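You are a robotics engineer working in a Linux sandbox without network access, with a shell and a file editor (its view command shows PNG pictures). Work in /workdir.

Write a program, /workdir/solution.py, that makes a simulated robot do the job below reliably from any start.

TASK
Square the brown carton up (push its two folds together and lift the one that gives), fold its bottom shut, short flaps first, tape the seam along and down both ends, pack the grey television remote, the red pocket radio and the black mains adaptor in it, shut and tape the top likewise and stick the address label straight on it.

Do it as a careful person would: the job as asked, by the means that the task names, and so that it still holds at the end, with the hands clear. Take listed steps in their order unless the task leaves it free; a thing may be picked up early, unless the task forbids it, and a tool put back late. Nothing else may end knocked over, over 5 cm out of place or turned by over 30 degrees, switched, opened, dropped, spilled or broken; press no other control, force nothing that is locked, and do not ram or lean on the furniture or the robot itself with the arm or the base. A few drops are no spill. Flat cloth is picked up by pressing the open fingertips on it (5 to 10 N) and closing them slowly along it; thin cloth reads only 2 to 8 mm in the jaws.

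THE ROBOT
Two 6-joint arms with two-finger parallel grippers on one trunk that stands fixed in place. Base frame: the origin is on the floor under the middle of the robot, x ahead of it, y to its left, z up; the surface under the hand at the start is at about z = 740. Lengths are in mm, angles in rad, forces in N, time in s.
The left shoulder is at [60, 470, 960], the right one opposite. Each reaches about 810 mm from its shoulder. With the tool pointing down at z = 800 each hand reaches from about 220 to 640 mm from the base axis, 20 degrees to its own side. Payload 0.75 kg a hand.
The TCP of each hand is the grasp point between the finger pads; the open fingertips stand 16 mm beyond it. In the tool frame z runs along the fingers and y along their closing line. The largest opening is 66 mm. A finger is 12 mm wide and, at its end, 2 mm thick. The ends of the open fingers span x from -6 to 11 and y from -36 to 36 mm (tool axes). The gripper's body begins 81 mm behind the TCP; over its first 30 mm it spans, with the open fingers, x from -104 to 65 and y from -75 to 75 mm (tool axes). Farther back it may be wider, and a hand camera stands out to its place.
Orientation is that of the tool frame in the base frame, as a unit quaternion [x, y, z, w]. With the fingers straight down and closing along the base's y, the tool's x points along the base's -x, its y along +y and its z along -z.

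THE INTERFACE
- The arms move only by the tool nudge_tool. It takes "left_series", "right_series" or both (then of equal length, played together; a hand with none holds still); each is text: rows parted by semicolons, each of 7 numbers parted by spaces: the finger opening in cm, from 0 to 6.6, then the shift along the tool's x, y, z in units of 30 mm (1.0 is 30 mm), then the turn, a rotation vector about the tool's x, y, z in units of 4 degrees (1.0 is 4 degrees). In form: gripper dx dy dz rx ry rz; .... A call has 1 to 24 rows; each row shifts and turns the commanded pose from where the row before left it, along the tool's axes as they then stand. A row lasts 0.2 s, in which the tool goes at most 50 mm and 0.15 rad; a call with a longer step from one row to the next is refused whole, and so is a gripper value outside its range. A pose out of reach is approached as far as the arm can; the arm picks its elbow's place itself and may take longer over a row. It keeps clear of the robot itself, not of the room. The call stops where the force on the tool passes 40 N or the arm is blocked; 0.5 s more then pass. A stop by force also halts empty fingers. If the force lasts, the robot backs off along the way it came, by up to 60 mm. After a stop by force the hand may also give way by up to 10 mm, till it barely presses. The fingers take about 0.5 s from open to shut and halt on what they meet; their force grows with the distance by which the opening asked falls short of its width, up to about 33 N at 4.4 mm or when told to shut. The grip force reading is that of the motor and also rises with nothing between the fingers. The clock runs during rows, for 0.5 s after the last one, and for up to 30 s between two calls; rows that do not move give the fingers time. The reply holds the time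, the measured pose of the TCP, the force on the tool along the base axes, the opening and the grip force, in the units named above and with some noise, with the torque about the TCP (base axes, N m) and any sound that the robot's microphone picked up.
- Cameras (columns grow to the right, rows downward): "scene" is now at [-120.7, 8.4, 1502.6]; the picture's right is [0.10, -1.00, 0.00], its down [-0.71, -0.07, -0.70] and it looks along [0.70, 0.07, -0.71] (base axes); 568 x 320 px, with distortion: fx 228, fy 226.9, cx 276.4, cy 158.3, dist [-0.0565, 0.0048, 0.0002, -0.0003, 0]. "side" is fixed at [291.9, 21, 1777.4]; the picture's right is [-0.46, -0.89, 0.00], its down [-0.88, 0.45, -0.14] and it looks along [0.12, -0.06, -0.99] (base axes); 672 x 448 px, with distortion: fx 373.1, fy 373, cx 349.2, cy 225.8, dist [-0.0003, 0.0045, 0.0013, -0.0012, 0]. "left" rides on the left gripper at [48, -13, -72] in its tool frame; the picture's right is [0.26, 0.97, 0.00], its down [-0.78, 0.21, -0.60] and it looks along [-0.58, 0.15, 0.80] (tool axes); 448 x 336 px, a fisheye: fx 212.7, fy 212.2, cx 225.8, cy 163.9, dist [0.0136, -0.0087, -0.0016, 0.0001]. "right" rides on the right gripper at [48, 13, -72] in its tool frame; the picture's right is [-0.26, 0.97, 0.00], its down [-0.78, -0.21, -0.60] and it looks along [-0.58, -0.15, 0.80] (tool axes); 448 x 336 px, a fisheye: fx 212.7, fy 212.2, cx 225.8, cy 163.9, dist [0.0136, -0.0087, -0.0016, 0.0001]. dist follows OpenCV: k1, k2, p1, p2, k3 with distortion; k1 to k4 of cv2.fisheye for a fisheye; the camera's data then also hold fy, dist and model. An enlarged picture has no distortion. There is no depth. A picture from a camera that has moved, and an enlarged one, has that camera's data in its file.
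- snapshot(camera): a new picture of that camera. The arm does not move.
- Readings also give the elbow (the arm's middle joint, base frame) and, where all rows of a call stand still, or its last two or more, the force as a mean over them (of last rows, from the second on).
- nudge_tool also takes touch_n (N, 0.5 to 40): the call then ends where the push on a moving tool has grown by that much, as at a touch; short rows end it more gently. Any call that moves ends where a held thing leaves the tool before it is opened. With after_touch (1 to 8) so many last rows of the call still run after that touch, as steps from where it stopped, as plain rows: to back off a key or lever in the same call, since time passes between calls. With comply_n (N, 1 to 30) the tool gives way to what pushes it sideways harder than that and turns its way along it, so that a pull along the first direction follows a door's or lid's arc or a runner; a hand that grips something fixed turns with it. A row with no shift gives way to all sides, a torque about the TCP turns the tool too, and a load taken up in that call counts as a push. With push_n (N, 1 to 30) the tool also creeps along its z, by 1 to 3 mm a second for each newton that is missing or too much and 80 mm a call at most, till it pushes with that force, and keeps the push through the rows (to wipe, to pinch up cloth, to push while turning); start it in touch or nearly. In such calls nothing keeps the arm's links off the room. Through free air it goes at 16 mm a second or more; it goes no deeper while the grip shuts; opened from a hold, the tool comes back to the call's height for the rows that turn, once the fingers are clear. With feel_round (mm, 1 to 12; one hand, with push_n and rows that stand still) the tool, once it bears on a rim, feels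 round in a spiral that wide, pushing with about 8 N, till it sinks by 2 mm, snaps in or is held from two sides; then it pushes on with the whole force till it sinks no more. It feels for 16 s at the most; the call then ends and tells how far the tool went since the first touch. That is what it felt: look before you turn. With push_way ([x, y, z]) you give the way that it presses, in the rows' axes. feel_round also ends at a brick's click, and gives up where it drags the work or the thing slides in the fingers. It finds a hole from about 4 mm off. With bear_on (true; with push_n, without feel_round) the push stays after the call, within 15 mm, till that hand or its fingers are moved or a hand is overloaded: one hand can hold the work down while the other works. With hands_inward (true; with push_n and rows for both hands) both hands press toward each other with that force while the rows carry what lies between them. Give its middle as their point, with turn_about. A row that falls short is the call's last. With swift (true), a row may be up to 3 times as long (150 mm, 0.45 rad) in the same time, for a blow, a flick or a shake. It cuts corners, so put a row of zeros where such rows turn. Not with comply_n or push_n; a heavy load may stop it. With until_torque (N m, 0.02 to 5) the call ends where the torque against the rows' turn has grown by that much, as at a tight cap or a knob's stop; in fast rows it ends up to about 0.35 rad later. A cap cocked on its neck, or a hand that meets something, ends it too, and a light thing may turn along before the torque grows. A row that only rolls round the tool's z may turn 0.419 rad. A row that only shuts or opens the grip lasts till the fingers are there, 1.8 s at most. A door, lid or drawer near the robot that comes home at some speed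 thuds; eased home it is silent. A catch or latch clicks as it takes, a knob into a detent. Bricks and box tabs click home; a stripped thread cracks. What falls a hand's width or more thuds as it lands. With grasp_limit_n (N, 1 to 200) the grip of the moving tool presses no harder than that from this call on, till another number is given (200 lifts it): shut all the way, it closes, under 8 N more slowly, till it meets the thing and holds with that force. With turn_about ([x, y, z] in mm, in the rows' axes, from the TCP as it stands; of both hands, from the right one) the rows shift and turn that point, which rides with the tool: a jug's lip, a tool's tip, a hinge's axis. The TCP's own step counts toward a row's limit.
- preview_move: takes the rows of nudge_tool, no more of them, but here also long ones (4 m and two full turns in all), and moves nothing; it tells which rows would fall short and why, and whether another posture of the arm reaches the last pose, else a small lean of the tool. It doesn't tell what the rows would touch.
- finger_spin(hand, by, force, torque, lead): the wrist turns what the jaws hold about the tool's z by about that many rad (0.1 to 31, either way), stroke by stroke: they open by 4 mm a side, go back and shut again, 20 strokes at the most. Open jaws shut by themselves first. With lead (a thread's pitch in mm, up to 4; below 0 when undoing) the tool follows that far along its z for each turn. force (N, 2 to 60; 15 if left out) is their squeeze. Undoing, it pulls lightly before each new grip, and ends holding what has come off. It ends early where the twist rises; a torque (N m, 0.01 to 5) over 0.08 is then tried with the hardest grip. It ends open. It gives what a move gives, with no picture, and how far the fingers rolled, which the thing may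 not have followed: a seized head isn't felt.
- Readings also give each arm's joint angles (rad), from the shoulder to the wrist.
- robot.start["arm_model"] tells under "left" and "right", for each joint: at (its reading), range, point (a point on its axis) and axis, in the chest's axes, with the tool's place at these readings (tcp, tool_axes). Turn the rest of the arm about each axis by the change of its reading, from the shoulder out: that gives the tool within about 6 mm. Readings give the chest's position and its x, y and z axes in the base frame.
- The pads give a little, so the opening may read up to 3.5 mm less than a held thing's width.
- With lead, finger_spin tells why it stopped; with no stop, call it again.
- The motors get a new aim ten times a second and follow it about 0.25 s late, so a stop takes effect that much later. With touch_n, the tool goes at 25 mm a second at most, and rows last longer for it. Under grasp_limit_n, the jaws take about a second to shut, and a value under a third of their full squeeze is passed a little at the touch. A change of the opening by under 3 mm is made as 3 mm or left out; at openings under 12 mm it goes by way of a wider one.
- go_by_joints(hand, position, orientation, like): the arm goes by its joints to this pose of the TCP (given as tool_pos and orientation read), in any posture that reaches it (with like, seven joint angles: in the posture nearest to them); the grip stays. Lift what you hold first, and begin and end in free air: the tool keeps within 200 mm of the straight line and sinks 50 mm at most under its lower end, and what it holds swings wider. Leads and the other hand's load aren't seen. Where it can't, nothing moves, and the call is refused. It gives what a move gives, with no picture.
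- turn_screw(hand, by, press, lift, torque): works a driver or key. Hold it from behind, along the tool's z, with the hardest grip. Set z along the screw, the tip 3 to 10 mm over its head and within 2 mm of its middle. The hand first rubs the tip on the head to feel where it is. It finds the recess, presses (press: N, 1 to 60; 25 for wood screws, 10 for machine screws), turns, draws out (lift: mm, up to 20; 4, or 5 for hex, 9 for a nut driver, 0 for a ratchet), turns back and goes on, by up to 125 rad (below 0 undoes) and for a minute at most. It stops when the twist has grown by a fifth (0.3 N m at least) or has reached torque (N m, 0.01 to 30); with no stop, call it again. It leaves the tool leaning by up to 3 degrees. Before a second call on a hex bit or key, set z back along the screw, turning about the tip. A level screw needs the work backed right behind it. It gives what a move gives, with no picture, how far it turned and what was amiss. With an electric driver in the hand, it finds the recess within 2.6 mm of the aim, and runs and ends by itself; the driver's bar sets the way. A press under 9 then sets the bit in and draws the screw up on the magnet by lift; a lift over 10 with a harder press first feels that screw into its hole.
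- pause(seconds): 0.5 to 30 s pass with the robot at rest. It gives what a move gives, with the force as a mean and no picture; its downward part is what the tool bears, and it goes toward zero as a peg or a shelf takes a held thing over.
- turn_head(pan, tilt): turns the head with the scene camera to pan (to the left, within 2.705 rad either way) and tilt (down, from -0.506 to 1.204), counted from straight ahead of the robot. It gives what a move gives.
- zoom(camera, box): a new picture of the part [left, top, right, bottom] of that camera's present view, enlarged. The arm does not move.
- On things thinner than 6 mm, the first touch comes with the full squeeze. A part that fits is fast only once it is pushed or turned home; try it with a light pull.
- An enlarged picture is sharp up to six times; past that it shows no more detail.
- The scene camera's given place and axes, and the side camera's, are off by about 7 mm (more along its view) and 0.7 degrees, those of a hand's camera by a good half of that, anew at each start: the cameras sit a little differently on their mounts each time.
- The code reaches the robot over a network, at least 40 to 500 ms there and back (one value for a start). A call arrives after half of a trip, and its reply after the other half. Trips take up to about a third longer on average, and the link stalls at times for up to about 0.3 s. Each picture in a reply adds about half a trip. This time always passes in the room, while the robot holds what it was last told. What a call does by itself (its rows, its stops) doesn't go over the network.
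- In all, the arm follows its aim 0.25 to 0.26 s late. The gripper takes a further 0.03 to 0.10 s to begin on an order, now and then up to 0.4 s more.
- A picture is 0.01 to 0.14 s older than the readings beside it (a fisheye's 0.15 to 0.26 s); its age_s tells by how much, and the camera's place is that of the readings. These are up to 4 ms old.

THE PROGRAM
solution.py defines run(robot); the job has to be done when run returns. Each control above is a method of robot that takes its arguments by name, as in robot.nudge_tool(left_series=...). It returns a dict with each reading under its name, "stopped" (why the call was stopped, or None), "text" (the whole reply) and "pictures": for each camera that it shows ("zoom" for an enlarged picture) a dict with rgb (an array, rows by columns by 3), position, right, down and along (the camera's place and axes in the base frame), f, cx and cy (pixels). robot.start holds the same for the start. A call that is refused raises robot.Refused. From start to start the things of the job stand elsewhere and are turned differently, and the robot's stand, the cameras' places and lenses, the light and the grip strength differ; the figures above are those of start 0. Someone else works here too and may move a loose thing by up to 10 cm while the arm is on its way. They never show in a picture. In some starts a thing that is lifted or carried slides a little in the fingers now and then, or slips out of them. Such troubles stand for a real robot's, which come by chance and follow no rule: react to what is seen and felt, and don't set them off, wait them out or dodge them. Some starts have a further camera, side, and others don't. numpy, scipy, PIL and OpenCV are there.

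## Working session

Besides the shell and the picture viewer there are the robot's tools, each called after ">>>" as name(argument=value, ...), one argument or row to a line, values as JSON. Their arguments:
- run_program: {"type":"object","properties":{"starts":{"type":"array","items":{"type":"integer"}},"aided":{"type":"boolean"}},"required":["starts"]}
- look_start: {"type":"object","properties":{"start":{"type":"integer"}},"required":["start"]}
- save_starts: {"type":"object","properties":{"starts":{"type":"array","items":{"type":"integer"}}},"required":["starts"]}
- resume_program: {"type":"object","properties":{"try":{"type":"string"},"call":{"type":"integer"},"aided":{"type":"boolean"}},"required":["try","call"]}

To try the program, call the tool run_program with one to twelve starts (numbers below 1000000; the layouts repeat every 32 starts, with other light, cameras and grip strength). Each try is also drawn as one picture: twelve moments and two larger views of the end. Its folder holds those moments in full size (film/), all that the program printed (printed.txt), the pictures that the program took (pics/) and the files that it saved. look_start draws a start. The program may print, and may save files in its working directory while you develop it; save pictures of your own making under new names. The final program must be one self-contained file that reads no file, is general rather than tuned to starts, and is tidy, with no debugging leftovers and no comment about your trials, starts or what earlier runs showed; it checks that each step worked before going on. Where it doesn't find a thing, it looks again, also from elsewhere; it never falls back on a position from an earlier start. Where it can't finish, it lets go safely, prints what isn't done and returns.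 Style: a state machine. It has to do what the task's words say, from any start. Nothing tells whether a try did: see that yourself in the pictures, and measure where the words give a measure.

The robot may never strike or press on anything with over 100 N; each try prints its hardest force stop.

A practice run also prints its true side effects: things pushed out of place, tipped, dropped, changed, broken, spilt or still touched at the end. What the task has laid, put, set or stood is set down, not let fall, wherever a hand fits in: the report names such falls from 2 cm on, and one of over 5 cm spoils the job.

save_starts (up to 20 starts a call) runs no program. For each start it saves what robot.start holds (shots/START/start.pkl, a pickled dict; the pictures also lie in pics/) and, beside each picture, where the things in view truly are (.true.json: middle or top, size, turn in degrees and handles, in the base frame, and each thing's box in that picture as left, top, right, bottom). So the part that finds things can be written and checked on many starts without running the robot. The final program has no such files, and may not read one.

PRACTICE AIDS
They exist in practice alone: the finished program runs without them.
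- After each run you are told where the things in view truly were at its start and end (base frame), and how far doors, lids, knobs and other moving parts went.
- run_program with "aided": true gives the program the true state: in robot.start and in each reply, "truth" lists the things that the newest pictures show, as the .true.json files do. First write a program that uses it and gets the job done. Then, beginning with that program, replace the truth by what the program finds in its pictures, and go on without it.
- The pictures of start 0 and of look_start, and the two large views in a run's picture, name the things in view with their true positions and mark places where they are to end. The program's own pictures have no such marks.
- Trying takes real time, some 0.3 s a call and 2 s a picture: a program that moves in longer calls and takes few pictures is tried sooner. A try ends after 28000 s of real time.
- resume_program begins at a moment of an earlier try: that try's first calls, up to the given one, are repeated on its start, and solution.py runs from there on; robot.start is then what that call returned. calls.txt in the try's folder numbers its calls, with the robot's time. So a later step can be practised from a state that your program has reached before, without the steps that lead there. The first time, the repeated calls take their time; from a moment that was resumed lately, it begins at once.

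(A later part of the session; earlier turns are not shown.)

```bash
cd /workdir; sed -n 175,368p src/a_base.py
```

```text
    return steps


def lead(hand, q, way):
    """How far the motors' aim must be ahead of joints that turn this way, against friction and the arm's weight."""
    elbow, wrist, p = [(v - SHOULDER[hand])[:2] / 1000 for v in links(hand, q)[:3]]
    load = (0.5 * elbow + 0.9 * wrist + 0.6 * p) @ unit(wrist)
    friction = np.array([3.0, 10 + 9 * load, 8.0, 4.5, 4.0, 4.0])
    return (friction * way + [0, -5.6 - 22.3 * load, -3.7, 0, 0, 0]) / 1000


def tip_of(pose):
    return pose[0] + 16 * pose[1][:, 2]


# ---------------------------------------------------------------- arms

class Arms:
    """Moves the arms in true coordinates, given the joints' offsets.

    aim is where a hand is meant to be and sent is what its motors were told. The two differ by the offsets, by the
    lead against friction and by a bias, which makes up for the error that is left or presses on something.
    """

    def __init__(self, robot):
        self.robot = robot
        self.reply = robot.start
        self.offset = {h: np.zeros(6) for h in HANDS}
        self.opening = dict.fromkeys(HANDS, 66.0)
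        self.sent, self.aim, self.way, self.bias = {}, {}, {}, {}
        self.adrift = set(HANDS)
        self.sounds = ''
        self.held = None
        for h in HANDS:
            self.halted(h)

    def halted(self, hand):
        """After a stop the motors aim at where the hand is."""
        self.sent[hand], self.aim[hand] = self.read(hand), self.joints(hand)
        self.way[hand], self.bias[hand] = np.zeros(6), np.zeros(6)

    def call(self, control, **arguments):
        try:
            reply = getattr(self.robot, control)(**arguments)
        except self.robot.Refused as refusal:
            raise Trouble('%s was refused: %s' % (control, refusal))
        if 'left_tool_pos' in reply:
            self.reply = reply
        self.sounds += ''.join(line for line in reply['text'].splitlines() if line.startswith('heard'))
        return reply

    def heard(self, sound):
        """Whether this was heard since the last time of asking."""
        sounds, self.sounds = self.sounds, ''
        return sound in sounds

    def read(self, hand):
        return np.delete(np.array(self.reply[hand + '_joint angles'], float), 2)

    def joints(self, hand):
        return self.read(hand) + self.offset[hand]

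    def pose(self, hand):
        return forward(hand, self.joints(hand))

    def tip(self, hand):
        return tip_of(self.pose(hand))

    def stretch(self, hand):
        return np.linalg.norm(links(hand, self.joints(hand))[1] - SHOULDER[hand])

    def target(self, hand):
        return forward(hand, self.aim[hand])

    def width(self, hand):
        return self.reply[hand + '_width']

    def play(self, paths, grips=None, steady=False, bias=None):
        """Runs joint paths together. The bias fades to the given one, or to none, unless steady."""
        rows = max(map(len, paths.values()))
        told = [{} for _ in range(rows)]
        for h, path in paths.items():
            final = self.bias[h] if steady else (bias or {}).get(h, np.zeros(6))
            for i in range(rows):
                q = path[min(i, len(path) - 1)]
                self.way[h] = np.clip(self.way[h] + (q - self.aim[h]) / 0.004, -1, 1)
                self.aim[h] = q
                fade = min(1, (i + 1) / min(rows, 3))
                told[i][h] = q - self.offset[h] + lead(h, q, self.way[h]) + self.bias[h] + (final - self.bias[h]) * fade
            self.bias[h] = final
        self.opening.update(grips or {})
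        self.send(told)

    def send(self, told):
        """Sends rows of {hand: joint angles}. Friction alone can trip a stop, most of all in a stretched arm, so it goes on."""
        stops = 0
        while stops < (6 if any(self.stretch(h) > 525 for h in told[0]) else 2):
            steps = divided([{h: self.sent[h] for h in told[0]}] + told)
            for first in range(0, len(steps), 24):
                batch = steps[first:first + 24]
                series = {h + '_series': self.series(h, [step[h] for step in batch]) for h in told[0]}
                stopped = self.call('nudge_tool', **series)['stopped']
                if stopped:
                    break
                self.sent.update(batch[-1])
            else:
                if all(np.linalg.norm(forward(h, self.sent[h])[0] - forward(h, self.read(h))[0]) < 60 for h in told[0]):
                    return
                stopped, stops = 'held up', 6
            self.sent = {h: self.read(h) for h in HANDS}
            self.adrift.update(HANDS)
            stops += 1 if 'left the tool' not in stopped else 6 if self.held else 0.4
            told = steps[first + np.argmin([sum(abs(q - self.sent[h]).sum() for h, q in step.items()) for step in batch]):]
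        for h in HANDS:
            self.halted(h)
        raise Trouble('the arm was ' + stopped)

    def series(self, hand, path):
        p, axes = forward(hand, self.sent[hand])
        rows = []
        for q in path:
            p1, axes1 = forward(hand, q)
            step = np.r_[axes.T @ (p1 - p) / 30, Rotation.from_matrix(axes.T @ axes1).as_rotvec() / DEG / 4]
            rows.append('%.2f ' % (self.opening[hand] / 10) + ' '.join('%.5f' % v for v in step))
            p, axes = p1, axes1
        return ';'.join(rows)

    def move(self, goals, grips=None, speed=150, spin=35, **options):
        """Straight lines through {hand: poses}. Lists of equal length keep in step."""
        legs = {h: [] for h in goals}
        for i in range(max(map(len, goals.values()))):
            leg = {h: straight(h, legs[h][-1] if legs[h] else self.aim[h], [g[min(i, len(g) - 1)]], speed, spin)
                   for h, g in goals.items()}
            rows = max(map(len, leg.values()))
            for h, path in leg.items():
                known = np.array([legs[h][-1] if legs[h] else self.aim[h]] + path)
                when = np.arange(1, rows + 1) / rows * len(path)
                legs[h] += list(np.stack([np.interp(when, np.arange(len(known)), column) for column in known.T], 1))
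        self.play(legs, grips, **options)

    def go(self, hand, *goals, grip=None, **options):
        self.move({hand: goals}, None if grip is None else {hand: grip}, **options)

    def shift(self, hand, by, **options):
        p, axes = self.target(hand)
        self.go(hand, (p + by, axes), **options)

    def fly(self, goals, grips=None):
        """Joint moves through free air to {hand: pose}."""
        self.play({h: swing(self.aim[h], solve(h, *pose)) for h, pose in goals.items()}, grips)

    def creep(self, goals, grips=None, speed=60):
        """Goes from where the hands really are through {hand: poses}, so that the error so far is made up for."""
        for h in goals:
            self.aim[h] = self.joints(h)
            self.bias[h] = self.sent[h] - self.read(h) - lead(h, self.aim[h], self.way[h])
        self.move(goals, grips, speed=speed, steady=True)

    def settle(self, *hands, within=2.0, tries=2):
        wanted = {h: self.target(h) for h in hands}
        for _ in range(tries):
            off = {h: [pose] for h, pose in wanted.items() if np.linalg.norm(self.pose(h)[0] - pose[0]) > within}
            if off:
                self.creep(off)

    def press(self, forces):
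        """Leans on what the fingertips touch with about {hand: force in N}, for as long as the moves are steady."""
        bias = {}
        for h, force in forces.items():
            q = self.aim[h] = self.joints(h)
            torque = np.array([(tip_of(forward(h, q + step)) - self.tip(h)) @ force for step in np.eye(6) / 1000])
            self.way[h] = np.clip(self.way[h] + torque, -1, 1)
            bias[h] = torque / STIFFNESS
        self.play({h: [self.aim[h]] * 3 for h in forces}, bias=bias)

    def grip(self, hand, opening, rows=3):
        self.play({hand: [self.aim[hand]] * rows}, {hand: opening}, steady=True)

    def parked(self, hand):
        return np.allclose(self.aim[hand], PARK[hand], atol=0.1)

    def park(self, *hands):
        """Swings open hands out of the way. Where the motors' aim is in doubt, a move to a given pose makes it known."""
        hands = hands or HANDS
        self.play({h: swing(self.aim[h], PARK[h]) for h in hands}, dict.fromkeys(hands, 66))
        self.adrift.update(h for h in hands if np.linalg.norm(self.pose(h)[0] - self.target(h)[0]) > 5)
        for h in self.adrift.intersection(hands):
            sent = PARK[h] - self.offset[h]
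            p, axes = forward(h, sent)
            self.call('go_by_joints', hand=h, position=p.tolist(), orientation=Rotation.from_matrix(axes).as_quat().tolist(),
                      like=np.insert(sent, 2, 0).tolist())
            self.halted(h)
            self.sent[h], self.aim[h] = sent, PARK[h]
            self.adrift.remove(h)
```

>>> run_program(
  starts=[256,274,261,263,266,267,269,270,271,272,275,276],
)

```text
start 256: the program ran to its end; ended at 1289 s after 583 calls; force stops 0; side effects: none; picture: runs/095_start256/film.png
truly, at the start (base frame, mm): brown carton middle [375.0, -80.0, 742.0], turned -90.0 degrees; grey television remote middle [340.0, 175.0, 750.0], turned -90.0 degrees; brown carton inside top [335.0, -80.0, 818.0], turned -90.0 degrees; red pocket radio middle [320.0, 92.0, 754.0], turned -90.0 degrees; black mains adaptor middle [495.0, 130.0, 755.0], turned -90.0 degrees; address label middle [579.0, -50.0, 815.0], turned -90.0 degrees; brown carton left wall middle [375.0, -45.0, 748.0], turned to 2.0 degrees (shut 90.0, open 0.0); brown carton left bottom flap middle [295.0, -45.0, 748.0], turned to 0.0 degrees (shut 90.0, open 0.0); brown carton front bottom flap middle [291.0, -80.0, 742.0], turned to 0.0 degrees (shut 90.0, open 0.0); brown carton back wall middle [375.0, -230.0, 751.0], turned to 178.0 degrees (shut 90.0, open 0.0); brown carton back bottom flap middle [291.0, -230.0, 751.0], turned to 0.0 degrees (shut 90.0, open 0.0); brown carton left top flap middle [455.0, -45.0, 748.0], turned to 0.0 degrees (shut 90.0, open 0.0); brown carton front top flap middle [459.0, -80.0, 742.0], turned to 0.0 degrees (shut 90.0, open 0.0); brown carton back top flap middle [459.0, -230.0, 751.0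], turned to 0.0 degrees (shut 90.0, open 0.0); label feeder middle [605.0, -50.0, 777.0], turned -90.0 degrees; red t-shirt middle [691.0, 139.0, 772.0], its own corners (two of the hem, then the upper outer ends) [[687.0, 218.0, 741.0], [695.0, 146.0, 741.0], [593.0, 90.0, 741.0], [768.0, 194.0, 741.0]], the middle of its top edge [669.0, 56.0, 745.0], 20% lying open
truly, at the end (base frame, mm): brown carton middle [354.0, -109.0, 787.0], turned -5.0 degrees; grey television remote middle [352.0, -146.0, 757.0], turned -94.0 degrees; brown carton inside top [347.0, -185.0, 748.0], turned -5.0 degrees; red pocket radio middle [353.0, -193.0, 789.0], turned 174.0 degrees; black mains adaptor middle [345.0, -208.0, 760.0], turned -95.0 degrees; address label middle [359.0, -170.0, 835.0], turned -96.0 degrees; red tape gun middle [402.0, -454.0, 769.0], turned 11.0 degrees; brown carton back top flap middle [347.0, -224.0, 833.0], turned to 90.1 degrees (shut 90.0, open 0.0); brown carton back wall middle [343.0, -262.0, 787.0], turned to 91.2 degrees (shut 90.0, open 0.0); brass thumb nut middle [542.0, -374.0, 1374.0], turned -90.0 degrees; brown carton right top flap middle [422.0, -193.0, 829.0], turned to 90.0 degrees (shut 90.0, open 0.0); brown carton left top flap middle [275.0, -178.0, 829.0], turned to 90.0 degrees (shut 90.0, open 0.0); mug middle [70.0, -810.0, 847.0], turned 110.0 degrees
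truly, parts that move: brown carton left wall turns from 90 (shut) to 0 (open) degrees: 2 at the start, 2 to 135 on the way, 88.8 at the end; brown carton left bottom flap turns from 90 (shut) to 0 (open) degrees: 0 at the start, 0 to 150 on the way, 89.7 at the end; brown carton front bottom flap turns from 90 (shut) to 0 (open) degrees: 0 at the start, 0 to 90.4 on the way, 90 at the end; brown carton back wall turns from 90 (shut) to 0 (open) degrees: 178 at the start, 45 to 178 on the way, 91.2 at the end; brown carton back bottom flap turns from 90 (shut) to 0 (open) degrees: 0 at the start, -7.1 to 90.4 on the way, 90 at the end; brown carton left top flap turns from 90 (shut) to 0 (open) degrees: 0 at the start, -1.6 to 143.6 on the way, 90 at the end; brown carton front top flap turns from 90 (shut) to 0 (open) degrees: 0 at the start, -29.1 to 90.3 on the way, 90.3 at the end; brown carton back top flap turns from 90 (shut) to 0 (open) degrees: 0 at the start, -53.5 to 90.3 on the way, 90.1 at the end

start 274: the program ran to its end; ended at 841 s after 462 calls; force stops 1, the hardest at 40 N; side effects: none; picture: runs/095_start274/film.png
truly, at the start (base frame, mm): brown carton middle [411.0, -111.0, 742.0], turned -104.0 degrees; grey television remote middle [340.0, 177.0, 750.0], turned -89.0 degrees; brown carton inside top [373.0, -101.0, 818.0], turned -104.0 degrees; red pocket radio middle [368.0, 96.0, 754.0], turned 84.0 degrees; black mains adaptor middle [533.0, 150.0, 755.0], turned -121.0 degrees; address label middle [582.0, -47.0, 815.0], turned -87.0 degrees; brown carton front bottom flap middle [330.0, -90.0, 742.0], turned to 0.0 degrees (shut 90.0, open 0.0); brown carton left bottom flap middle [342.0, -57.0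, 748.0], turned to 0.0 degrees (shut 90.0, open 0.0); brown carton back bottom flap middle [294.0, -236.0, 751.0], turned to 0.0 degrees (shut 90.0, open 0.0); brown carton left wall middle [420.0, -77.0, 748.0], turned to 2.0 degrees (shut 90.0, open 0.0); brown carton back wall middle [375.0, -256.0, 751.0], turned to 178.0 degrees (shut 90.0, open 0.0); brown carton front top flap middle [493.0, -131.0, 742.0], turned to 0.0 degrees (shut 90.0, open 0.0); brown carton left top flap middle [497.0, -96.0, 748.0], turned to 0.0 degrees (shut 90.0, open 0.0); brown carton back top flap middle [456.0, -277.0, 751.0], turned to 0.0 degrees (shut 90.0, open 0.0); label feeder middle [608.0, -45.0, 777.0], turned -87.0 degrees; red tape gun middle [397.0, -486.0, 769.0], turned 18.0 degrees
truly, at the end (base frame, mm): brown carton middle [358.0, -108.0, 787.0], turned -9.0 degrees; grey television remote middle [264.0, 21.0, 750.0], turned -94.0 degrees; brown carton inside top [346.0, -184.0, 748.0], turned -9.0 degrees; red pocket radio middle [368.0, 96.0, 754.0], turned 84.0 degrees; black mains adaptor middle [533.0, 150.0, 755.0], turned -121.0 degrees; address label middle [582.0, -47.0, 815.0], turned -87.0 degrees; red tape gun middle [403.0, -471.0, 769.0], turned 19.0 degrees; brown carton back top flap middle [326.0, -276.0, 867.0], turned to -26.4 degrees (shut 90.0, open 0.0); brown carton back wall middle [328.0, -259.0, 787.0], turned to 87.6 degrees (shut 90.0, open 0.0); brown carton right top flap middle [454.0, -200.0, 867.0], turned to -0.0 degrees (shut 90.0, open 0.0); brown carton left top flap middle [233.0, -167.0, 867.0], turned to 1.0 degrees (shut 90.0, open 0.0); mug middle [70.0, -810.0, 847.0], turned 110.0 degrees
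truly, parts that move: brown carton front bottom flap turns from 90 (shut) to 0 (open) degrees: 0 at the start, 0 to 90.3 on the way, 90.2 at the end; brown carton left bottom flap turns from 90 (shut) to 0 (open) degrees: 0 at the start, 0 to 145.8 on the way, 89.9 at the end; brown carton back bottom flap turns from 90 (shut) to 0 (open) degrees: 0 at the start, -7.3 to 90.3 on the way, 90 at the end; brown carton left wall turns from 90 (shut) to 0 (open) degrees: 2 at the start, 2 to 132.6 on the way, 92.4 at the end; brown carton back wall turns from 90 (shut) to 0 (open) degrees: 178 at the start, 47.4 to 178 on the way, 87.6 at the end; brown carton front top flap turns from 90 (shut) to 0 (open) degrees: 0 at the start, -29.6 to 4.2 on the way, -13.4 at the end; brown carton left top flap turns from 90 (shut) to 0 (open) degrees: 0 at the start, 0 to 1.4 on the way, 1 at the end; brown carton back top flap turns from 90 (shut) to 0 (open) degrees: 0 at the start, -51.8 to 3.4 on the way, -26.4 at the end
pack: the remote is not to be seen
pack: the remote is not to be seen
pack: the remote is not to be seen
pack: the remote is not to be seen
pack: the remote is not to be seen
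pack: the remote is not to be seen
pack: the remote is not to be seen
pack: the remote is not to be seen
pack: the remote is not to be seen
pack: the remote is not to be seen
pack: the remote is not to be seen
pack: the remote is not to be seen
pack: the remote is not to be seen
Not done: things packed, top shut and taped, label stuck on

start 261: the program ran to its end; ended at 1229 s after 599 calls; force stops 0; side effects: none; picture: runs/095_start261/film.png
truly, at the start (base frame, mm): brown carton middle [451.0, -193.0, 742.0], turned -102.0 degrees; grey television remote middle [375.0, 76.0, 750.0], turned -89.0 degrees; brown carton inside top [412.0, -184.0, 818.0], turned -102.0 degrees; red pocket radio middle [346.0, -6.0, 754.0], turned 73.0 degrees; black mains adaptor middle [569.0, 22.0, 755.0], turned -122.0 degrees; address label middle [627.0, -134.0, 815.0], turned -89.0 degrees; brown carton back wall middle [419.0, -339.0, 751.0], turned to 178.0 degrees (shut 90.0, open 0.0); brown carton back top flap middle [501.0, -357.0, 751.0], turned to 0.0 degrees (shut 90.0, open 0.0); brown carton back bottom flap middle [337.0, -321.0, 751.0], turned to 0.0 degrees (shut 90.0, open 0.0); brown carton right bottom flap middle [333.0, -356.0, 744.0], turned to -0.0 degrees (shut 90.0, open 0.0); red tape gun middle [448.0, -531.0, 769.0], turned 3.0 degrees; brown carton left bottom flap middle [380.0, -141.0, 748.0], turned to 0.0 degrees (shut 90.0, open 0.0); brown carton front top flap middle [533.0, -211.0, 742.0], turned to 0.0 degrees (shut 90.0, open 0.0); brown carton front bottom flap middle [369.0, -175.0, 742.0], turned to 0.0 degrees (shut 90.0, open 0.0); brown carton left wall middle [458.0, -158.0, 748.0], turned to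 2.0 degrees (shut 90.0, open 0.0); brown carton left top flap middle [537.0, -176.0, 748.0], turned to 0.0 degrees (shut 90.0, open 0.0)
truly, at the end (base frame, mm): brown carton middle [373.0, -104.0, 788.0], turned -4.0 degrees; grey television remote middle [375.0, -144.0, 757.0], turned -94.0 degrees; brown carton inside top [367.0, -181.0, 748.0], turned -4.0 degrees; red pocket radio middle [377.0, -189.0, 789.0], turned -5.0 degrees; black mains adaptor middle [366.0, -207.0, 760.0], turned -95.0 degrees; address label middle [378.0, -154.0, 835.0], turned -95.0 degrees; red tape gun middle [461.0, -525.0, 769.0], turned 2.0 degrees; brown carton back top flap middle [369.0, -220.0, 833.0], turned to 90.0 degrees (shut 90.0, open 0.0); brown carton back wall middle [366.0, -258.0, 787.0], turned to 91.9 degrees (shut 90.0, open 0.0); brown carton left top flap middle [296.0, -175.0, 829.0], turned to 90.0 degrees (shut 90.0, open 0.0); brown carton right top flap middle [443.0, -188.0, 829.0], turned to 90.0 degrees (shut 90.0, open 0.0)
truly, parts that move: brown carton back wall turns from 90 (shut) to 0 (open) degrees: 178 at the start, 45 to 178 on the way, 91.9 at the end; brown carton back top flap turns from 90 (shut) to 0 (open) degrees: 0 at the start, -53.3 to 90.3 on the way, 90 at the end; brown carton back bottom flap turns from 90 (shut) to 0 (open) degrees: 0 at the start, -7.3 to 90.5 on the way, 89.9 at the end; brown carton right bottom flap turns from 90 (shut) to 0 (open) degrees: -0 at the start, -0 to 150.4 on the way, 89.7 at the end; brown carton left bottom flap turns from 90 (shut) to 0 (open) degrees: 0 at the start, 0 to 152 on the way, 89.7 at the end; brown carton front top flap turns from 90 (shut) to 0 (open) degrees: 0 at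 the start, -31.8 to 90.3 on the way, 90.3 at the end; brown carton front bottom flap turns from 90 (shut) to 0 (open) degrees: 0 at the start, 0 to 90.4 on the way, 89.9 at the end; brown carton left wall turns from 90 (shut) to 0 (open) degrees: 2 at the start, 2 to 135 on the way, 88.1 at the end

start 263: the program ran to its end; ended at 972 s after 561 calls; force stops 0; side effects: none; picture: runs/095_start263/film.png
truly, at the start (base frame, mm): brown carton middle [433.0, -87.0, 742.0], turned -79.0 degrees; grey television remote middle [381.0, 180.0, 750.0], turned 84.0 degrees; brown carton inside top [394.0, -94.0, 818.0], turned -79.0 degrees; red pocket radio middle [326.0, 81.0, 754.0], turned -87.0 degrees; black mains adaptor middle [565.0, 110.0, 755.0], turned -96.0 degrees; address label middle [613.0, -33.0, 815.0], turned -100.0 degrees; brown carton front bottom flap middle [351.0, -102.0, 742.0], turned to 0.0 degrees (shut 90.0, open 0.0); brown carton left bottom flap middle [348.0, -67.0, 748.0], turned to 0.0 degrees (shut 90.0, open 0.0); brown carton back bottom flap middle [378.0, -250.0, 751.0], turned to 0.0 degrees (shut 90.0, open 0.0); brown carton left wall middle [427.0, -52.0, 748.0], turned to 2.0 degrees (shut 90.0, open 0.0); brown carton back wall middle [461.0, -234.0, 751.0], turned to 178.0 degrees (shut 90.0, open 0.0); brown carton right bottom flap middle [389.0, -283.0, 744.0], turned to -0.0 degrees (shut 90.0, open 0.0); brown carton left top flap middle [505.0, -38.0, 748.0], turned to 0.0 degrees (shut 90.0, open 0.0); brown carton front top flap middle [516.0, -71.0, 742.0], turned to 0.0 degrees (shut 90.0, open 0.0); brown carton back top flap middle [543.0, -219.0, 751.0], turned to 0.0 degrees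 (shut 90.0, open 0.0); red tape gun middle [452.0, -412.0, 769.0], turned 11.0 degrees
truly, at the end (base frame, mm): brown carton middle [371.0, -106.0, 787.0], turned -10.0 degrees; grey television remote middle [369.0, -145.0, 757.0], turned 80.0 degrees; brown carton inside top [358.0, -182.0, 748.0], turned -10.0 degrees; red pocket radio middle [350.0, -194.0, 789.0], turned 170.0 degrees; black mains adaptor middle [358.0, -208.0, 760.0], turned -100.0 degrees; address label middle [363.0, -160.0, 835.0], turned -100.0 degrees; red tape gun middle [463.0, -409.0, 769.0], turned 11.0 degrees; brown carton back top flap middle [352.0, -220.0, 833.0], turned to 90.1 degrees (shut 90.0, open 0.0); brown carton back wall middle [346.0, -258.0, 787.0], turned to 90.4 degrees (shut 90.0, open 0.0); mug middle [120.0, -810.0, 847.0], turned 110.0 degrees; brown carton right top flap middle [431.0, -194.0, 829.0], turned to 90.0 degrees (shut 90.0, open 0.0); brown carton left top flap middle [286.0, -169.0, 829.0], turned to 90.0 degrees (shut 90.0, open 0.0)
truly, parts that move: brown carton front bottom flap turns from 90 (shut) to 0 (open) degrees: 0 at the start, 0 to 90.4 on the way, 90 at the end; brown carton left bottom flap turns from 90 (shut) to 0 (open) degrees: 0 at the start, 0 to 150.4 on the way, 89.7 at the end; brown carton back bottom flap turns from 90 (shut) to 0 (open) degrees: 0 at the start, -7.5 to 90.4 on the way, 90 at the end; brown carton left wall turns from 90 (shut) to 0 (open) degrees: 2 at the start, 2 to 135 on the way, 89.6 at the end; brown carton back wall turns from 90 (shut) to 0 (open) degrees: 178 at the start, 45 to 178 on the way, 90.4 at the end; brown carton right bottom flap turns from 90 (shut) to 0 (open) degrees: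 -0 at the start, -0 to 151.4 on the way, 89.7 at the end; brown carton left top flap turns from 90 (shut) to 0 (open) degrees: 0 at the start, -0.7 to 143.6 on the way, 90 at the end; brown carton front top flap turns from 90 (shut) to 0 (open) degrees: 0 at the start, -32.9 to 90.3 on the way, 90.3 at the end

start 266: the program ran to its end; ended at 1021 s after 589 calls; force stops 0; side effects: none; picture: runs/095_start266/film.png
truly, at the start (base frame, mm): brown carton middle [476.0, -233.0, 742.0], turned -68.0 degrees; grey television remote middle [456.0, 78.0, 750.0], turned -86.0 degrees; brown carton inside top [439.0, -248.0, 818.0], turned -68.0 degrees; red pocket radio middle [383.0, -16.0, 754.0], turned -91.0 degrees; black mains adaptor middle [601.0, 52.0, 755.0], turned -84.0 degrees; address label middle [659.0, -134.0, 815.0], turned -90.0 degrees; brown carton back bottom flap middle [454.0, -404.0, 751.0], turned to 0.0 degrees (shut 90.0, open 0.0); brown carton front bottom flap middle [398.0, -265.0, 742.0], turned to 0.0 degrees (shut 90.0, open 0.0); brown carton back wall middle [532.0, -373.0, 751.0], turned to 178.0 degrees (shut 90.0, open 0.0); brown carton left bottom flap middle [389.0, -231.0, 748.0], turned to 0.0 degrees (shut 90.0, open 0.0); brown carton left wall middle [463.0, -201.0, 748.0], turned to 2.0 degrees (shut 90.0, open 0.0); brown carton back top flap middle [610.0, -341.0, 751.0], turned to 0.0 degrees (shut 90.0, open 0.0); brown carton front top flap middle [554.0, -202.0, 742.0], turned to 0.0 degrees (shut 90.0, open 0.0); brown carton left top flap middle [537.0, -171.0, 748.0], turned to 0.0 degrees (shut 90.0, open 0.0); red tape gun middle [502.0, -586.0, 769.0], turned 3.0 degrees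; label feeder middle [685.0, -134.0, 777.0], turned -90.0 degrees
truly, at the end (base frame, mm): brown carton middle [393.0, -111.0, 787.0], turned -6.0 degrees; grey television remote middle [390.0, -152.0, 757.0], turned -95.0 degrees; brown carton inside top [385.0, -188.0, 748.0], turned -6.0 degrees; red pocket radio middle [371.0, -196.0, 789.0], turned 173.0 degrees; black mains adaptor middle [386.0, -215.0, 760.0], turned -98.0 degrees; address label middle [393.0, -168.0, 835.0], turned -97.0 degrees; red tape gun middle [500.0, -577.0, 769.0], turned 3.0 degrees; brown carton back top flap middle [379.0, -226.0, 833.0], turned to 90.1 degrees (shut 90.0, open 0.0); brown carton back wall middle [375.0, -264.0, 787.0], turned to 89.1 degrees (shut 90.0, open 0.0); brown carton left top flap middle [311.0, -181.0, 829.0], turned to 90.0 degrees (shut 90.0, open 0.0); brown carton right top flap middle [457.0, -195.0, 829.0], turned to 90.0 degrees (shut 90.0, open 0.0)
truly, parts that move: brown carton back bottom flap turns from 90 (shut) to 0 (open) degrees: 0 at the start, -6.4 to 90.4 on the way, 90 at the end; brown carton front bottom flap turns from 90 (shut) to 0 (open) degrees: 0 at the start, 0 to 90.3 on the way, 90 at the end; brown carton back wall turns from 90 (shut) to 0 (open) degrees: 178 at the start, 45 to 178 on the way, 89.1 at the end; brown carton left bottom flap turns from 90 (shut) to 0 (open) degrees: 0 at the start, 0 to 148.7 on the way, 89.7 at the end; brown carton left wall turns from 90 (shut) to 0 (open) degrees: 2 at the start, 2 to 135 on the way, 90.9 at the end; brown carton back top flap turns from 90 (shut) to 0 (open) degrees: 0 at the start, -53.7 to 90.3 on the way, 90.1 at the end; brown carton front top flap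 turns from 90 (shut) to 0 (open) degrees: 0 at the start, -30.7 to 90.3 on the way, 90.3 at the end; brown carton left top flap turns from 90 (shut) to 0 (open) degrees: 0 at the start, -2.2 to 143.9 on the way, 90 at the end

start 267: the program ran to its end; ended at 1069 s after 590 calls; force stops 1, the hardest at 40 N; side effects: none; picture: runs/095_start267/film.png
truly, at the start (base frame, mm): brown carton middle [389.0, -94.0, 742.0], turned -95.0 degrees; grey television remote middle [340.0, 175.0, 750.0], turned -90.0 degrees; brown carton inside top [350.0, -90.0, 818.0], turned -95.0 degrees; red pocket radio middle [337.0, 90.0, 754.0], turned -81.0 degrees; black mains adaptor middle [495.0, 130.0, 755.0], turned -90.0 degrees; address label middle [579.0, -50.0, 815.0], turned -90.0 degrees; brown carton back wall middle [377.0, -243.0, 751.0], turned to 178.0 degrees (shut 90.0, open 0.0); brown carton back bottom flap middle [293.0, -236.0, 751.0], turned to 0.0 degrees (shut 90.0, open 0.0); brown carton back top flap middle [460.0, -250.0, 751.0], turned to 0.0 degrees (shut 90.0, open 0.0); brown carton left wall middle [392.0, -59.0, 748.0], turned to 2.0 degrees (shut 90.0, open 0.0); brown carton front bottom flap middle [306.0, -87.0, 742.0], turned to 0.0 degrees (shut 90.0, open 0.0); brown carton left bottom flap middle [313.0, -52.0, 748.0], turned to 0.0 degrees (shut 90.0, open 0.0); brown carton front top flap middle [473.0, -101.0, 742.0], turned to 0.0 degrees (shut 90.0, open 0.0); brown carton left top flap middle [472.0, -66.0, 748.0], turned to 0.0 degrees (shut 90.0, open 0.0); red tape gun middle [405.0, -460.0, 769.0], turned 10.0 degrees; label feeder middle [605.0, -50.0, 777.0], turned -90.0 degrees
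truly, at the end (base frame, mm): brown carton middle [378.0, -108.0, 787.0], turned -15.0 degrees; grey television remote middle [373.0, -135.0, 757.0], turned -104.0 degrees; brown carton inside top [359.0, -182.0, 748.0], turned -15.0 degrees; red pocket radio middle [368.0, -183.0, 789.0], turned 165.0 degrees; black mains adaptor middle [355.0, -198.0, 760.0], turned -105.0 degrees; address label middle [579.0, -50.0, 815.0], turned -90.0 degrees; red tape gun middle [346.0, -364.0, 769.0], turned -48.0 degrees; brown carton back top flap middle [350.0, -228.0, 856.0], turned to 53.3 degrees (shut 90.0, open 0.0); brown carton back wall middle [343.0, -257.0, 787.0], turned to 91.5 degrees (shut 90.0, open 0.0); brown carton right top flap middle [431.0, -202.0, 830.0], turned to 88.2 degrees (shut 90.0, open 0.0); ribbed board rest middle [645.0, -610.0, 1370.0], turned -90.0 degrees; mug middle [70.0, -810.0, 847.0], turned 110.0 degrees; pegged parts board middle [645.0, -420.0, 1368.0], turned -90.0 degrees; brown carton left top flap middle [289.0, -163.0, 830.0], turned to 88.2 degrees (shut 90.0, open 0.0)
truly, parts that move: brown carton back wall turns from 90 (shut) to 0 (open) degrees: 178 at the start, 45 to 178 on the way, 91.5 at the end; brown carton back bottom flap turns from 90 (shut) to 0 (open) degrees: 0 at the start, -7.6 to 90.6 on the way, 90 at the end; brown carton back top flap turns from 90 (shut) to 0 (open) degrees: 0 at the start, -54.5 to 90.3 on the way, 53.3 at the end; brown carton left wall turns from 90 (shut) to 0 (open) degrees: 2 at the start, 2 to 135 on the way, 88.5 at the end; brown carton front bottom flap turns from 90 (shut) to 0 (open) degrees: 0 at the start, 0 to 90.4 on the way, 90 at the end; brown carton left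 bottom flap turns from 90 (shut) to 0 (open) degrees: 0 at the start, -0.3 to 152.6 on the way, 89.7 at the end; brown carton front top flap turns from 90 (shut) to 0 (open) degrees: 0 at the start, -33.1 to 90.3 on the way, 53.3 at the end; brown carton left top flap turns from 90 (shut) to 0 (open) degrees: 0 at the start, -1.4 to 143.8 on the way, 88.2 at the end
pack: the arm was stopped in row 1 (right hand): the held thing left the tool; the commanded pose is now the measured one
take_gun: the arm was stopped in row 20 (right hand): the held thing left the tool; the commanded pose is now the measured one
fetch_gun: the arm was held up
fetch_gun: the arm was held up
fetch_gun: the arm was held up
fetch_gun: the arm was held up
fetch_gun: the arm was held up
Not done: top shut and taped, label stuck on

start 269: the program ran to its end; ended at 1318 s after 793 calls; force stops 1, the hardest at 40 N; side effects: none; picture: runs/095_start269/film.png
truly, at the start (base frame, mm): brown carton middle [383.0, -130.0, 742.0], turned -88.0 degrees; grey television remote middle [367.0, 111.0, 750.0], turned -88.0 degrees; brown carton inside top [343.0, -132.0, 818.0], turned -88.0 degrees; red pocket radio middle [323.0, 44.0, 754.0], turned 89.0 degrees; black mains adaptor middle [545.0, 80.0, 755.0], turned -90.0 degrees; address label middle [629.0, -100.0, 815.0], turned -90.0 degrees; brown carton back bottom flap middle [304.0, -283.0, 751.0], turned to 0.0 degrees (shut 90.0, open 0.0); brown carton back wall middle [388.0, -280.0, 751.0], turned to 178.0 degrees (shut 90.0, open 0.0); brown carton left wall middle [381.0, -95.0, 748.0], turned to 2.0 degrees (shut 90.0, open 0.0); brown carton left bottom flap middle [302.0, -98.0, 748.0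], turned to 0.0 degrees (shut 90.0, open 0.0); brown carton back top flap middle [471.0, -277.0, 751.0], turned to 0.0 degrees (shut 90.0, open 0.0); brown carton left top flap middle [461.0, -93.0, 748.0], turned to 0.0 degrees (shut 90.0, open 0.0); brown carton front bottom flap middle [299.0, -133.0, 742.0], turned to 0.0 degrees (shut 90.0, open 0.0); brown carton front top flap middle [466.0, -128.0, 742.0], turned to 0.0 degrees (shut 90.0, open 0.0); red tape gun middle [455.0, -510.0, 769.0], turned 10.0 degrees; label feeder middle [655.0, -100.0, 777.0], turned -90.0 degrees
truly, at the end (base frame, mm): brown carton middle [373.0, -91.0, 787.0], turned -11.0 degrees; grey television remote middle [368.0, -119.0, 757.0], turned -99.0 degrees; brown carton inside top [358.0, -166.0, 748.0], turned -11.0 degrees; red pocket radio middle [371.0, -177.0, 789.0], turned -12.0 degrees; black mains adaptor middle [356.0, -190.0, 760.0], turned -99.0 degrees; address label middle [368.0, -141.0, 835.0], turned -101.0 degrees; red tape gun middle [460.0, -507.0, 769.0], turned 11.0 degrees; brown carton back top flap middle [356.0, -205.0, 833.0], turned to 90.1 degrees (shut 90.0, open 0.0); brown carton back wall middle [349.0, -243.0, 787.0], turned to 92.1 degrees (shut 90.0, open 0.0); brown carton right top flap middle [433.0, -182.0, 829.0], turned to 90.0 degrees (shut 90.0, open 0.0)
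truly, parts that move: brown carton back bottom flap turns from 90 (shut) to 0 (open) degrees: 0 at the start, -6.1 to 90.4 on the way, 90 at the end; brown carton back wall turns from 90 (shut) to 0 (open) degrees: 178 at the start, 45 to 178 on the way, 92.1 at the end; brown carton left wall turns from 90 (shut) to 0 (open) degrees: 2 at the start, 2 to 135 on the way, 87.9 at the end; brown carton left bottom flap turns from 90 (shut) to 0 (open) degrees: 0 at the start, -0.5 to 155.7 on the way, 89.7 at the end; brown carton back top flap turns from 90 (shut) to 0 (open) degrees: 0 at the start, -54.6 to 90.3 on the way, 90.1 at the end; brown carton left top flap turns from 90 (shut) to 0 (open) degrees: 0 at the start, -1.6 to 143.7 on the way, 90 at the end; brown carton front bottom flap turns from 90 (shut) to 0 (open) degrees: 0 at the start, 0 to 90.4 on the way, 90 at the end; brown carton front top flap turns from 90 (shut) to 0 (open) degrees: 0 at the start, -31.4 to 90.3 on the way, 90.3 at the end

start 270: the program ran to its end; ended at 1215 s after 673 calls; force stops 0; side effects: none; picture: runs/095_start270/film.png
truly, at the start (base frame, mm): grey television remote middle [407.0, 176.0, 750.0], turned -90.0 degrees; brown carton inside top [393.0, -117.0, 818.0], turned -84.0 degrees; red pocket radio middle [334.0, 85.0, 754.0], turned -76.0 degrees; black mains adaptor middle [574.0, 146.0, 755.0], turned -93.0 degrees; address label middle [610.0, -37.0, 815.0], turned -98.0 degrees; brown carton left bottom flap middle [350.0, -86.0, 748.0], turned to 0.0 degrees (shut 90.0, open 0.0); brown carton front bottom flap middle [349.0, -121.0, 742.0], turned to 0.0 degrees (shut 90.0, open 0.0); brown carton left wall middle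 [429.0, -78.0, 748.0], turned to 2.0 degrees (shut 90.0, open 0.0); brown carton back bottom flap middle [364.0, -271.0, 751.0], turned to 0.0 degrees (shut 90.0, open 0.0); brown carton left top flap middle [509.0, -70.0, 748.0], turned to 0.0 degrees (shut 90.0, open 0.0); brown carton back wall middle [448.0, -262.0, 751.0], turned to 178.0 degrees (shut 90.0, open 0.0); brown carton front top flap middle [516.0, -105.0, 742.0], turned to 0.0 degrees (shut 90.0, open 0.0); brown carton back top flap middle [531.0, -254.0, 751.0], turned to 0.0 degrees (shut 90.0, open 0.0); label feeder middle [635.0, -40.0, 777.0], turned -98.0 degrees; red tape gun middle [454.0, -436.0, 769.0], turned 6.0 degrees
truly, at the end (base frame, mm): brown carton middle [364.0, -96.0, 788.0], turned -9.0 degrees; grey television remote middle [356.0, -136.0, 757.0], turned -97.0 degrees; brown carton inside top [352.0, -172.0, 748.0], turned -9.0 degrees; red pocket radio middle [362.0, -181.0, 789.0], turned 170.0 degrees; black mains adaptor middle [349.0, -198.0, 760.0], turned -99.0 degrees; address label middle [361.0, -148.0, 835.0], turned -99.0 degrees; red tape gun middle [459.0, -431.0, 769.0], turned 6.0 degrees; brown carton back top flap middle [351.0, -211.0, 833.0], turned to 90.1 degrees (shut 90.0, open 0.0); brown carton back wall middle [345.0, -248.0, 787.0], turned to 91.7 degrees (shut 90.0, open 0.0); mug middle [120.0, -810.0, 847.0], turned 110.0 degrees; brass thumb nut middle [592.0, -374.0, 1374.0], turned -90.0 degrees; brown carton right top flap middle [427.0, -184.0, 829.0], turned to 90.0 degrees (shut 90.0, open 0.0); brown carton left top flap middle [282.0, -160.0, 829.0], turned to 90.0 degrees (shut 90.0, open 0.0)
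truly, parts that move: brown carton left bottom flap turns from 90 (shut) to 0 (open) degrees: 0 at the start, -0.1 to 151.3 on the way, 89.7 at the end; brown carton front bottom flap turns from 90 (shut) to 0 (open) degrees: 0 at the start, 0 to 90.4 on the way, 89.9 at the end; brown carton left wall turns from 90 (shut) to 0 (open) degrees: 2 at the start, 2 to 135 on the way, 88.3 at the end; brown carton back bottom flap turns from 90 (shut) to 0 (open) degrees: 0 at the start, -6.1 to 90.5 on the way, 89.9 at the end; brown carton left top flap turns from 90 (shut) to 0 (open) degrees: 0 at the start, -1.2 to 143.6 on the way, 90 at the end; brown carton back wall turns from 90 (shut) to 0 (open) degrees: 178 at the start, 45 to 178 on the way, 91.7 at the end; brown carton front top flap turns from 90 (shut) to 0 (open) degrees: 0 at the start, -30.5 to 90.3 on the way, 90.3 at the end; brown carton back top flap turns from 90 (shut) to 0 (open) degrees: 0 at the start, -54.6 to 90.3 on the way, 90.1 at the end

start 271: the program ran to its end; ended at 1229 s after 608 calls; force stops 1, the hardest at 40 N; side effects: none; picture: runs/095_start271/film.png
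truly, at the start (base frame, mm): brown carton middle [439.0, -160.0, 742.0], turned -81.0 degrees; grey television remote middle [422.0, 112.0, 750.0], turned -86.0 degrees; brown carton inside top [400.0, -166.0, 818.0], turned -81.0 degrees; red pocket radio middle [425.0, 38.0, 754.0], turned -86.0 degrees; black mains adaptor middle [583.0, 98.0, 755.0], turned -69.0 degrees; address label middle [641.0, -92.0, 815.0], turned -87.0 degrees; brown carton back bottom flap middle [379.0, -320.0, 751.0], turned to 0.0 degrees (shut 90.0, open 0.0); brown carton back wall middle [462.0, -308.0, 751.0], turned to 178.0 degrees (shut 90.0, open 0.0); brown carton right bottom flap middle [388.0, -355.0, 744.0], turned to -0.0 degrees (shut 90.0, open 0.0); brown carton right wall middle [467.0, -343.0, 744.0], turned to 2.0 degrees (shut 90.0, open 0.0); brown carton back top flap middle [545.0, -295.0, 751.0], turned to 0.0 degrees (shut 90.0, open 0.0); brown carton front bottom flap middle [356.0, -172.0, 742.0], turned to 0.0 degrees (shut 90.0, open 0.0); brown carton left bottom flap middle [355.0, -137.0, 748.0], turned to 0.0 degrees (shut 90.0, open 0.0); brown carton left wall middle [434.0, -125.0, 748.0], turned to 2.0 degrees (shut 90.0, open 0.0); red tape gun middle [444.0, -504.0, 769.0], turned 17.0 degrees; brown carton front top flap middle [522.0, -147.0, 742.0], turned to 0.0 degrees (shut 90.0, open 0.0)
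truly, at the end (base frame, mm): brown carton middle [395.0, -119.0, 787.0], turned -12.0 degrees; grey television remote middle [395.0, -156.0, 757.0], turned -101.0 degrees; brown carton inside top [379.0, -194.0, 748.0], turned -12.0 degrees; red pocket radio middle [371.0, -188.0, 787.0], turned 170.0 degrees; black mains adaptor middle [378.0, -231.0, 760.0], turned -101.0 degrees; address label middle [391.0, -169.0, 835.0], turned -103.0 degrees; red tape gun middle [449.0, -497.0, 769.0], turned 17.0 degrees; brown carton back top flap middle [374.0, -232.0, 833.0], turned to 90.1 degrees (shut 90.0, open 0.0); brown carton back wall middle [366.0, -270.0, 787.0], turned to 91.3 degrees (shut 90.0, open 0.0); brown carton right top flap middle [453.0, -210.0, 829.0], turned to 90.0 degrees (shut 90.0, open 0.0); brown carton left top flap middle [309.0, -178.0, 829.0], turned to 90.0 degrees (shut 90.0, open 0.0); mug middle [120.0, -860.0, 847.0], turned 110.0 degrees
truly, parts that move: brown carton back bottom flap turns from 90 (shut) to 0 (open) degrees: 0 at the start, -7.5 to 90.4 on the way, 90 at the end; brown carton back wall turns from 90 (shut) to 0 (open) degrees: 178 at the start, 45 to 178 on the way, 91.3 at the end; brown carton right bottom flap turns from 90 (shut) to 0 (open) degrees: -0 at the start, -0 to 151.1 on the way, 89.7 at the end; brown carton right wall turns from 90 (shut) to 0 (open) degrees: 2 at the start, 2 to 135 on the way, 88.7 at the end; brown carton back top flap turns from 90 (shut) to 0 (open) degrees: 0 at the start, -54.6 to 90.3 on the way, 90.1 at the end; brown carton front bottom flap turns from 90 (shut) to 0 (open) degrees: 0 at the start, 0 to 90.4 on the way, 90 at the end; brown carton left bottom flap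 turns from 90 (shut) to 0 (open) degrees: 0 at the start, -0.7 to 149.4 on the way, 89.7 at the end; brown carton left wall turns from 90 (shut) to 0 (open) degrees: 2 at the start, 2 to 135 on the way, 88.7 at the end
pack: the radio is not in the jaws

start 272: the program ran to its end; ended at 1189 s after 672 calls; force stops 0; side effects: none; picture: runs/095_start272/film.png
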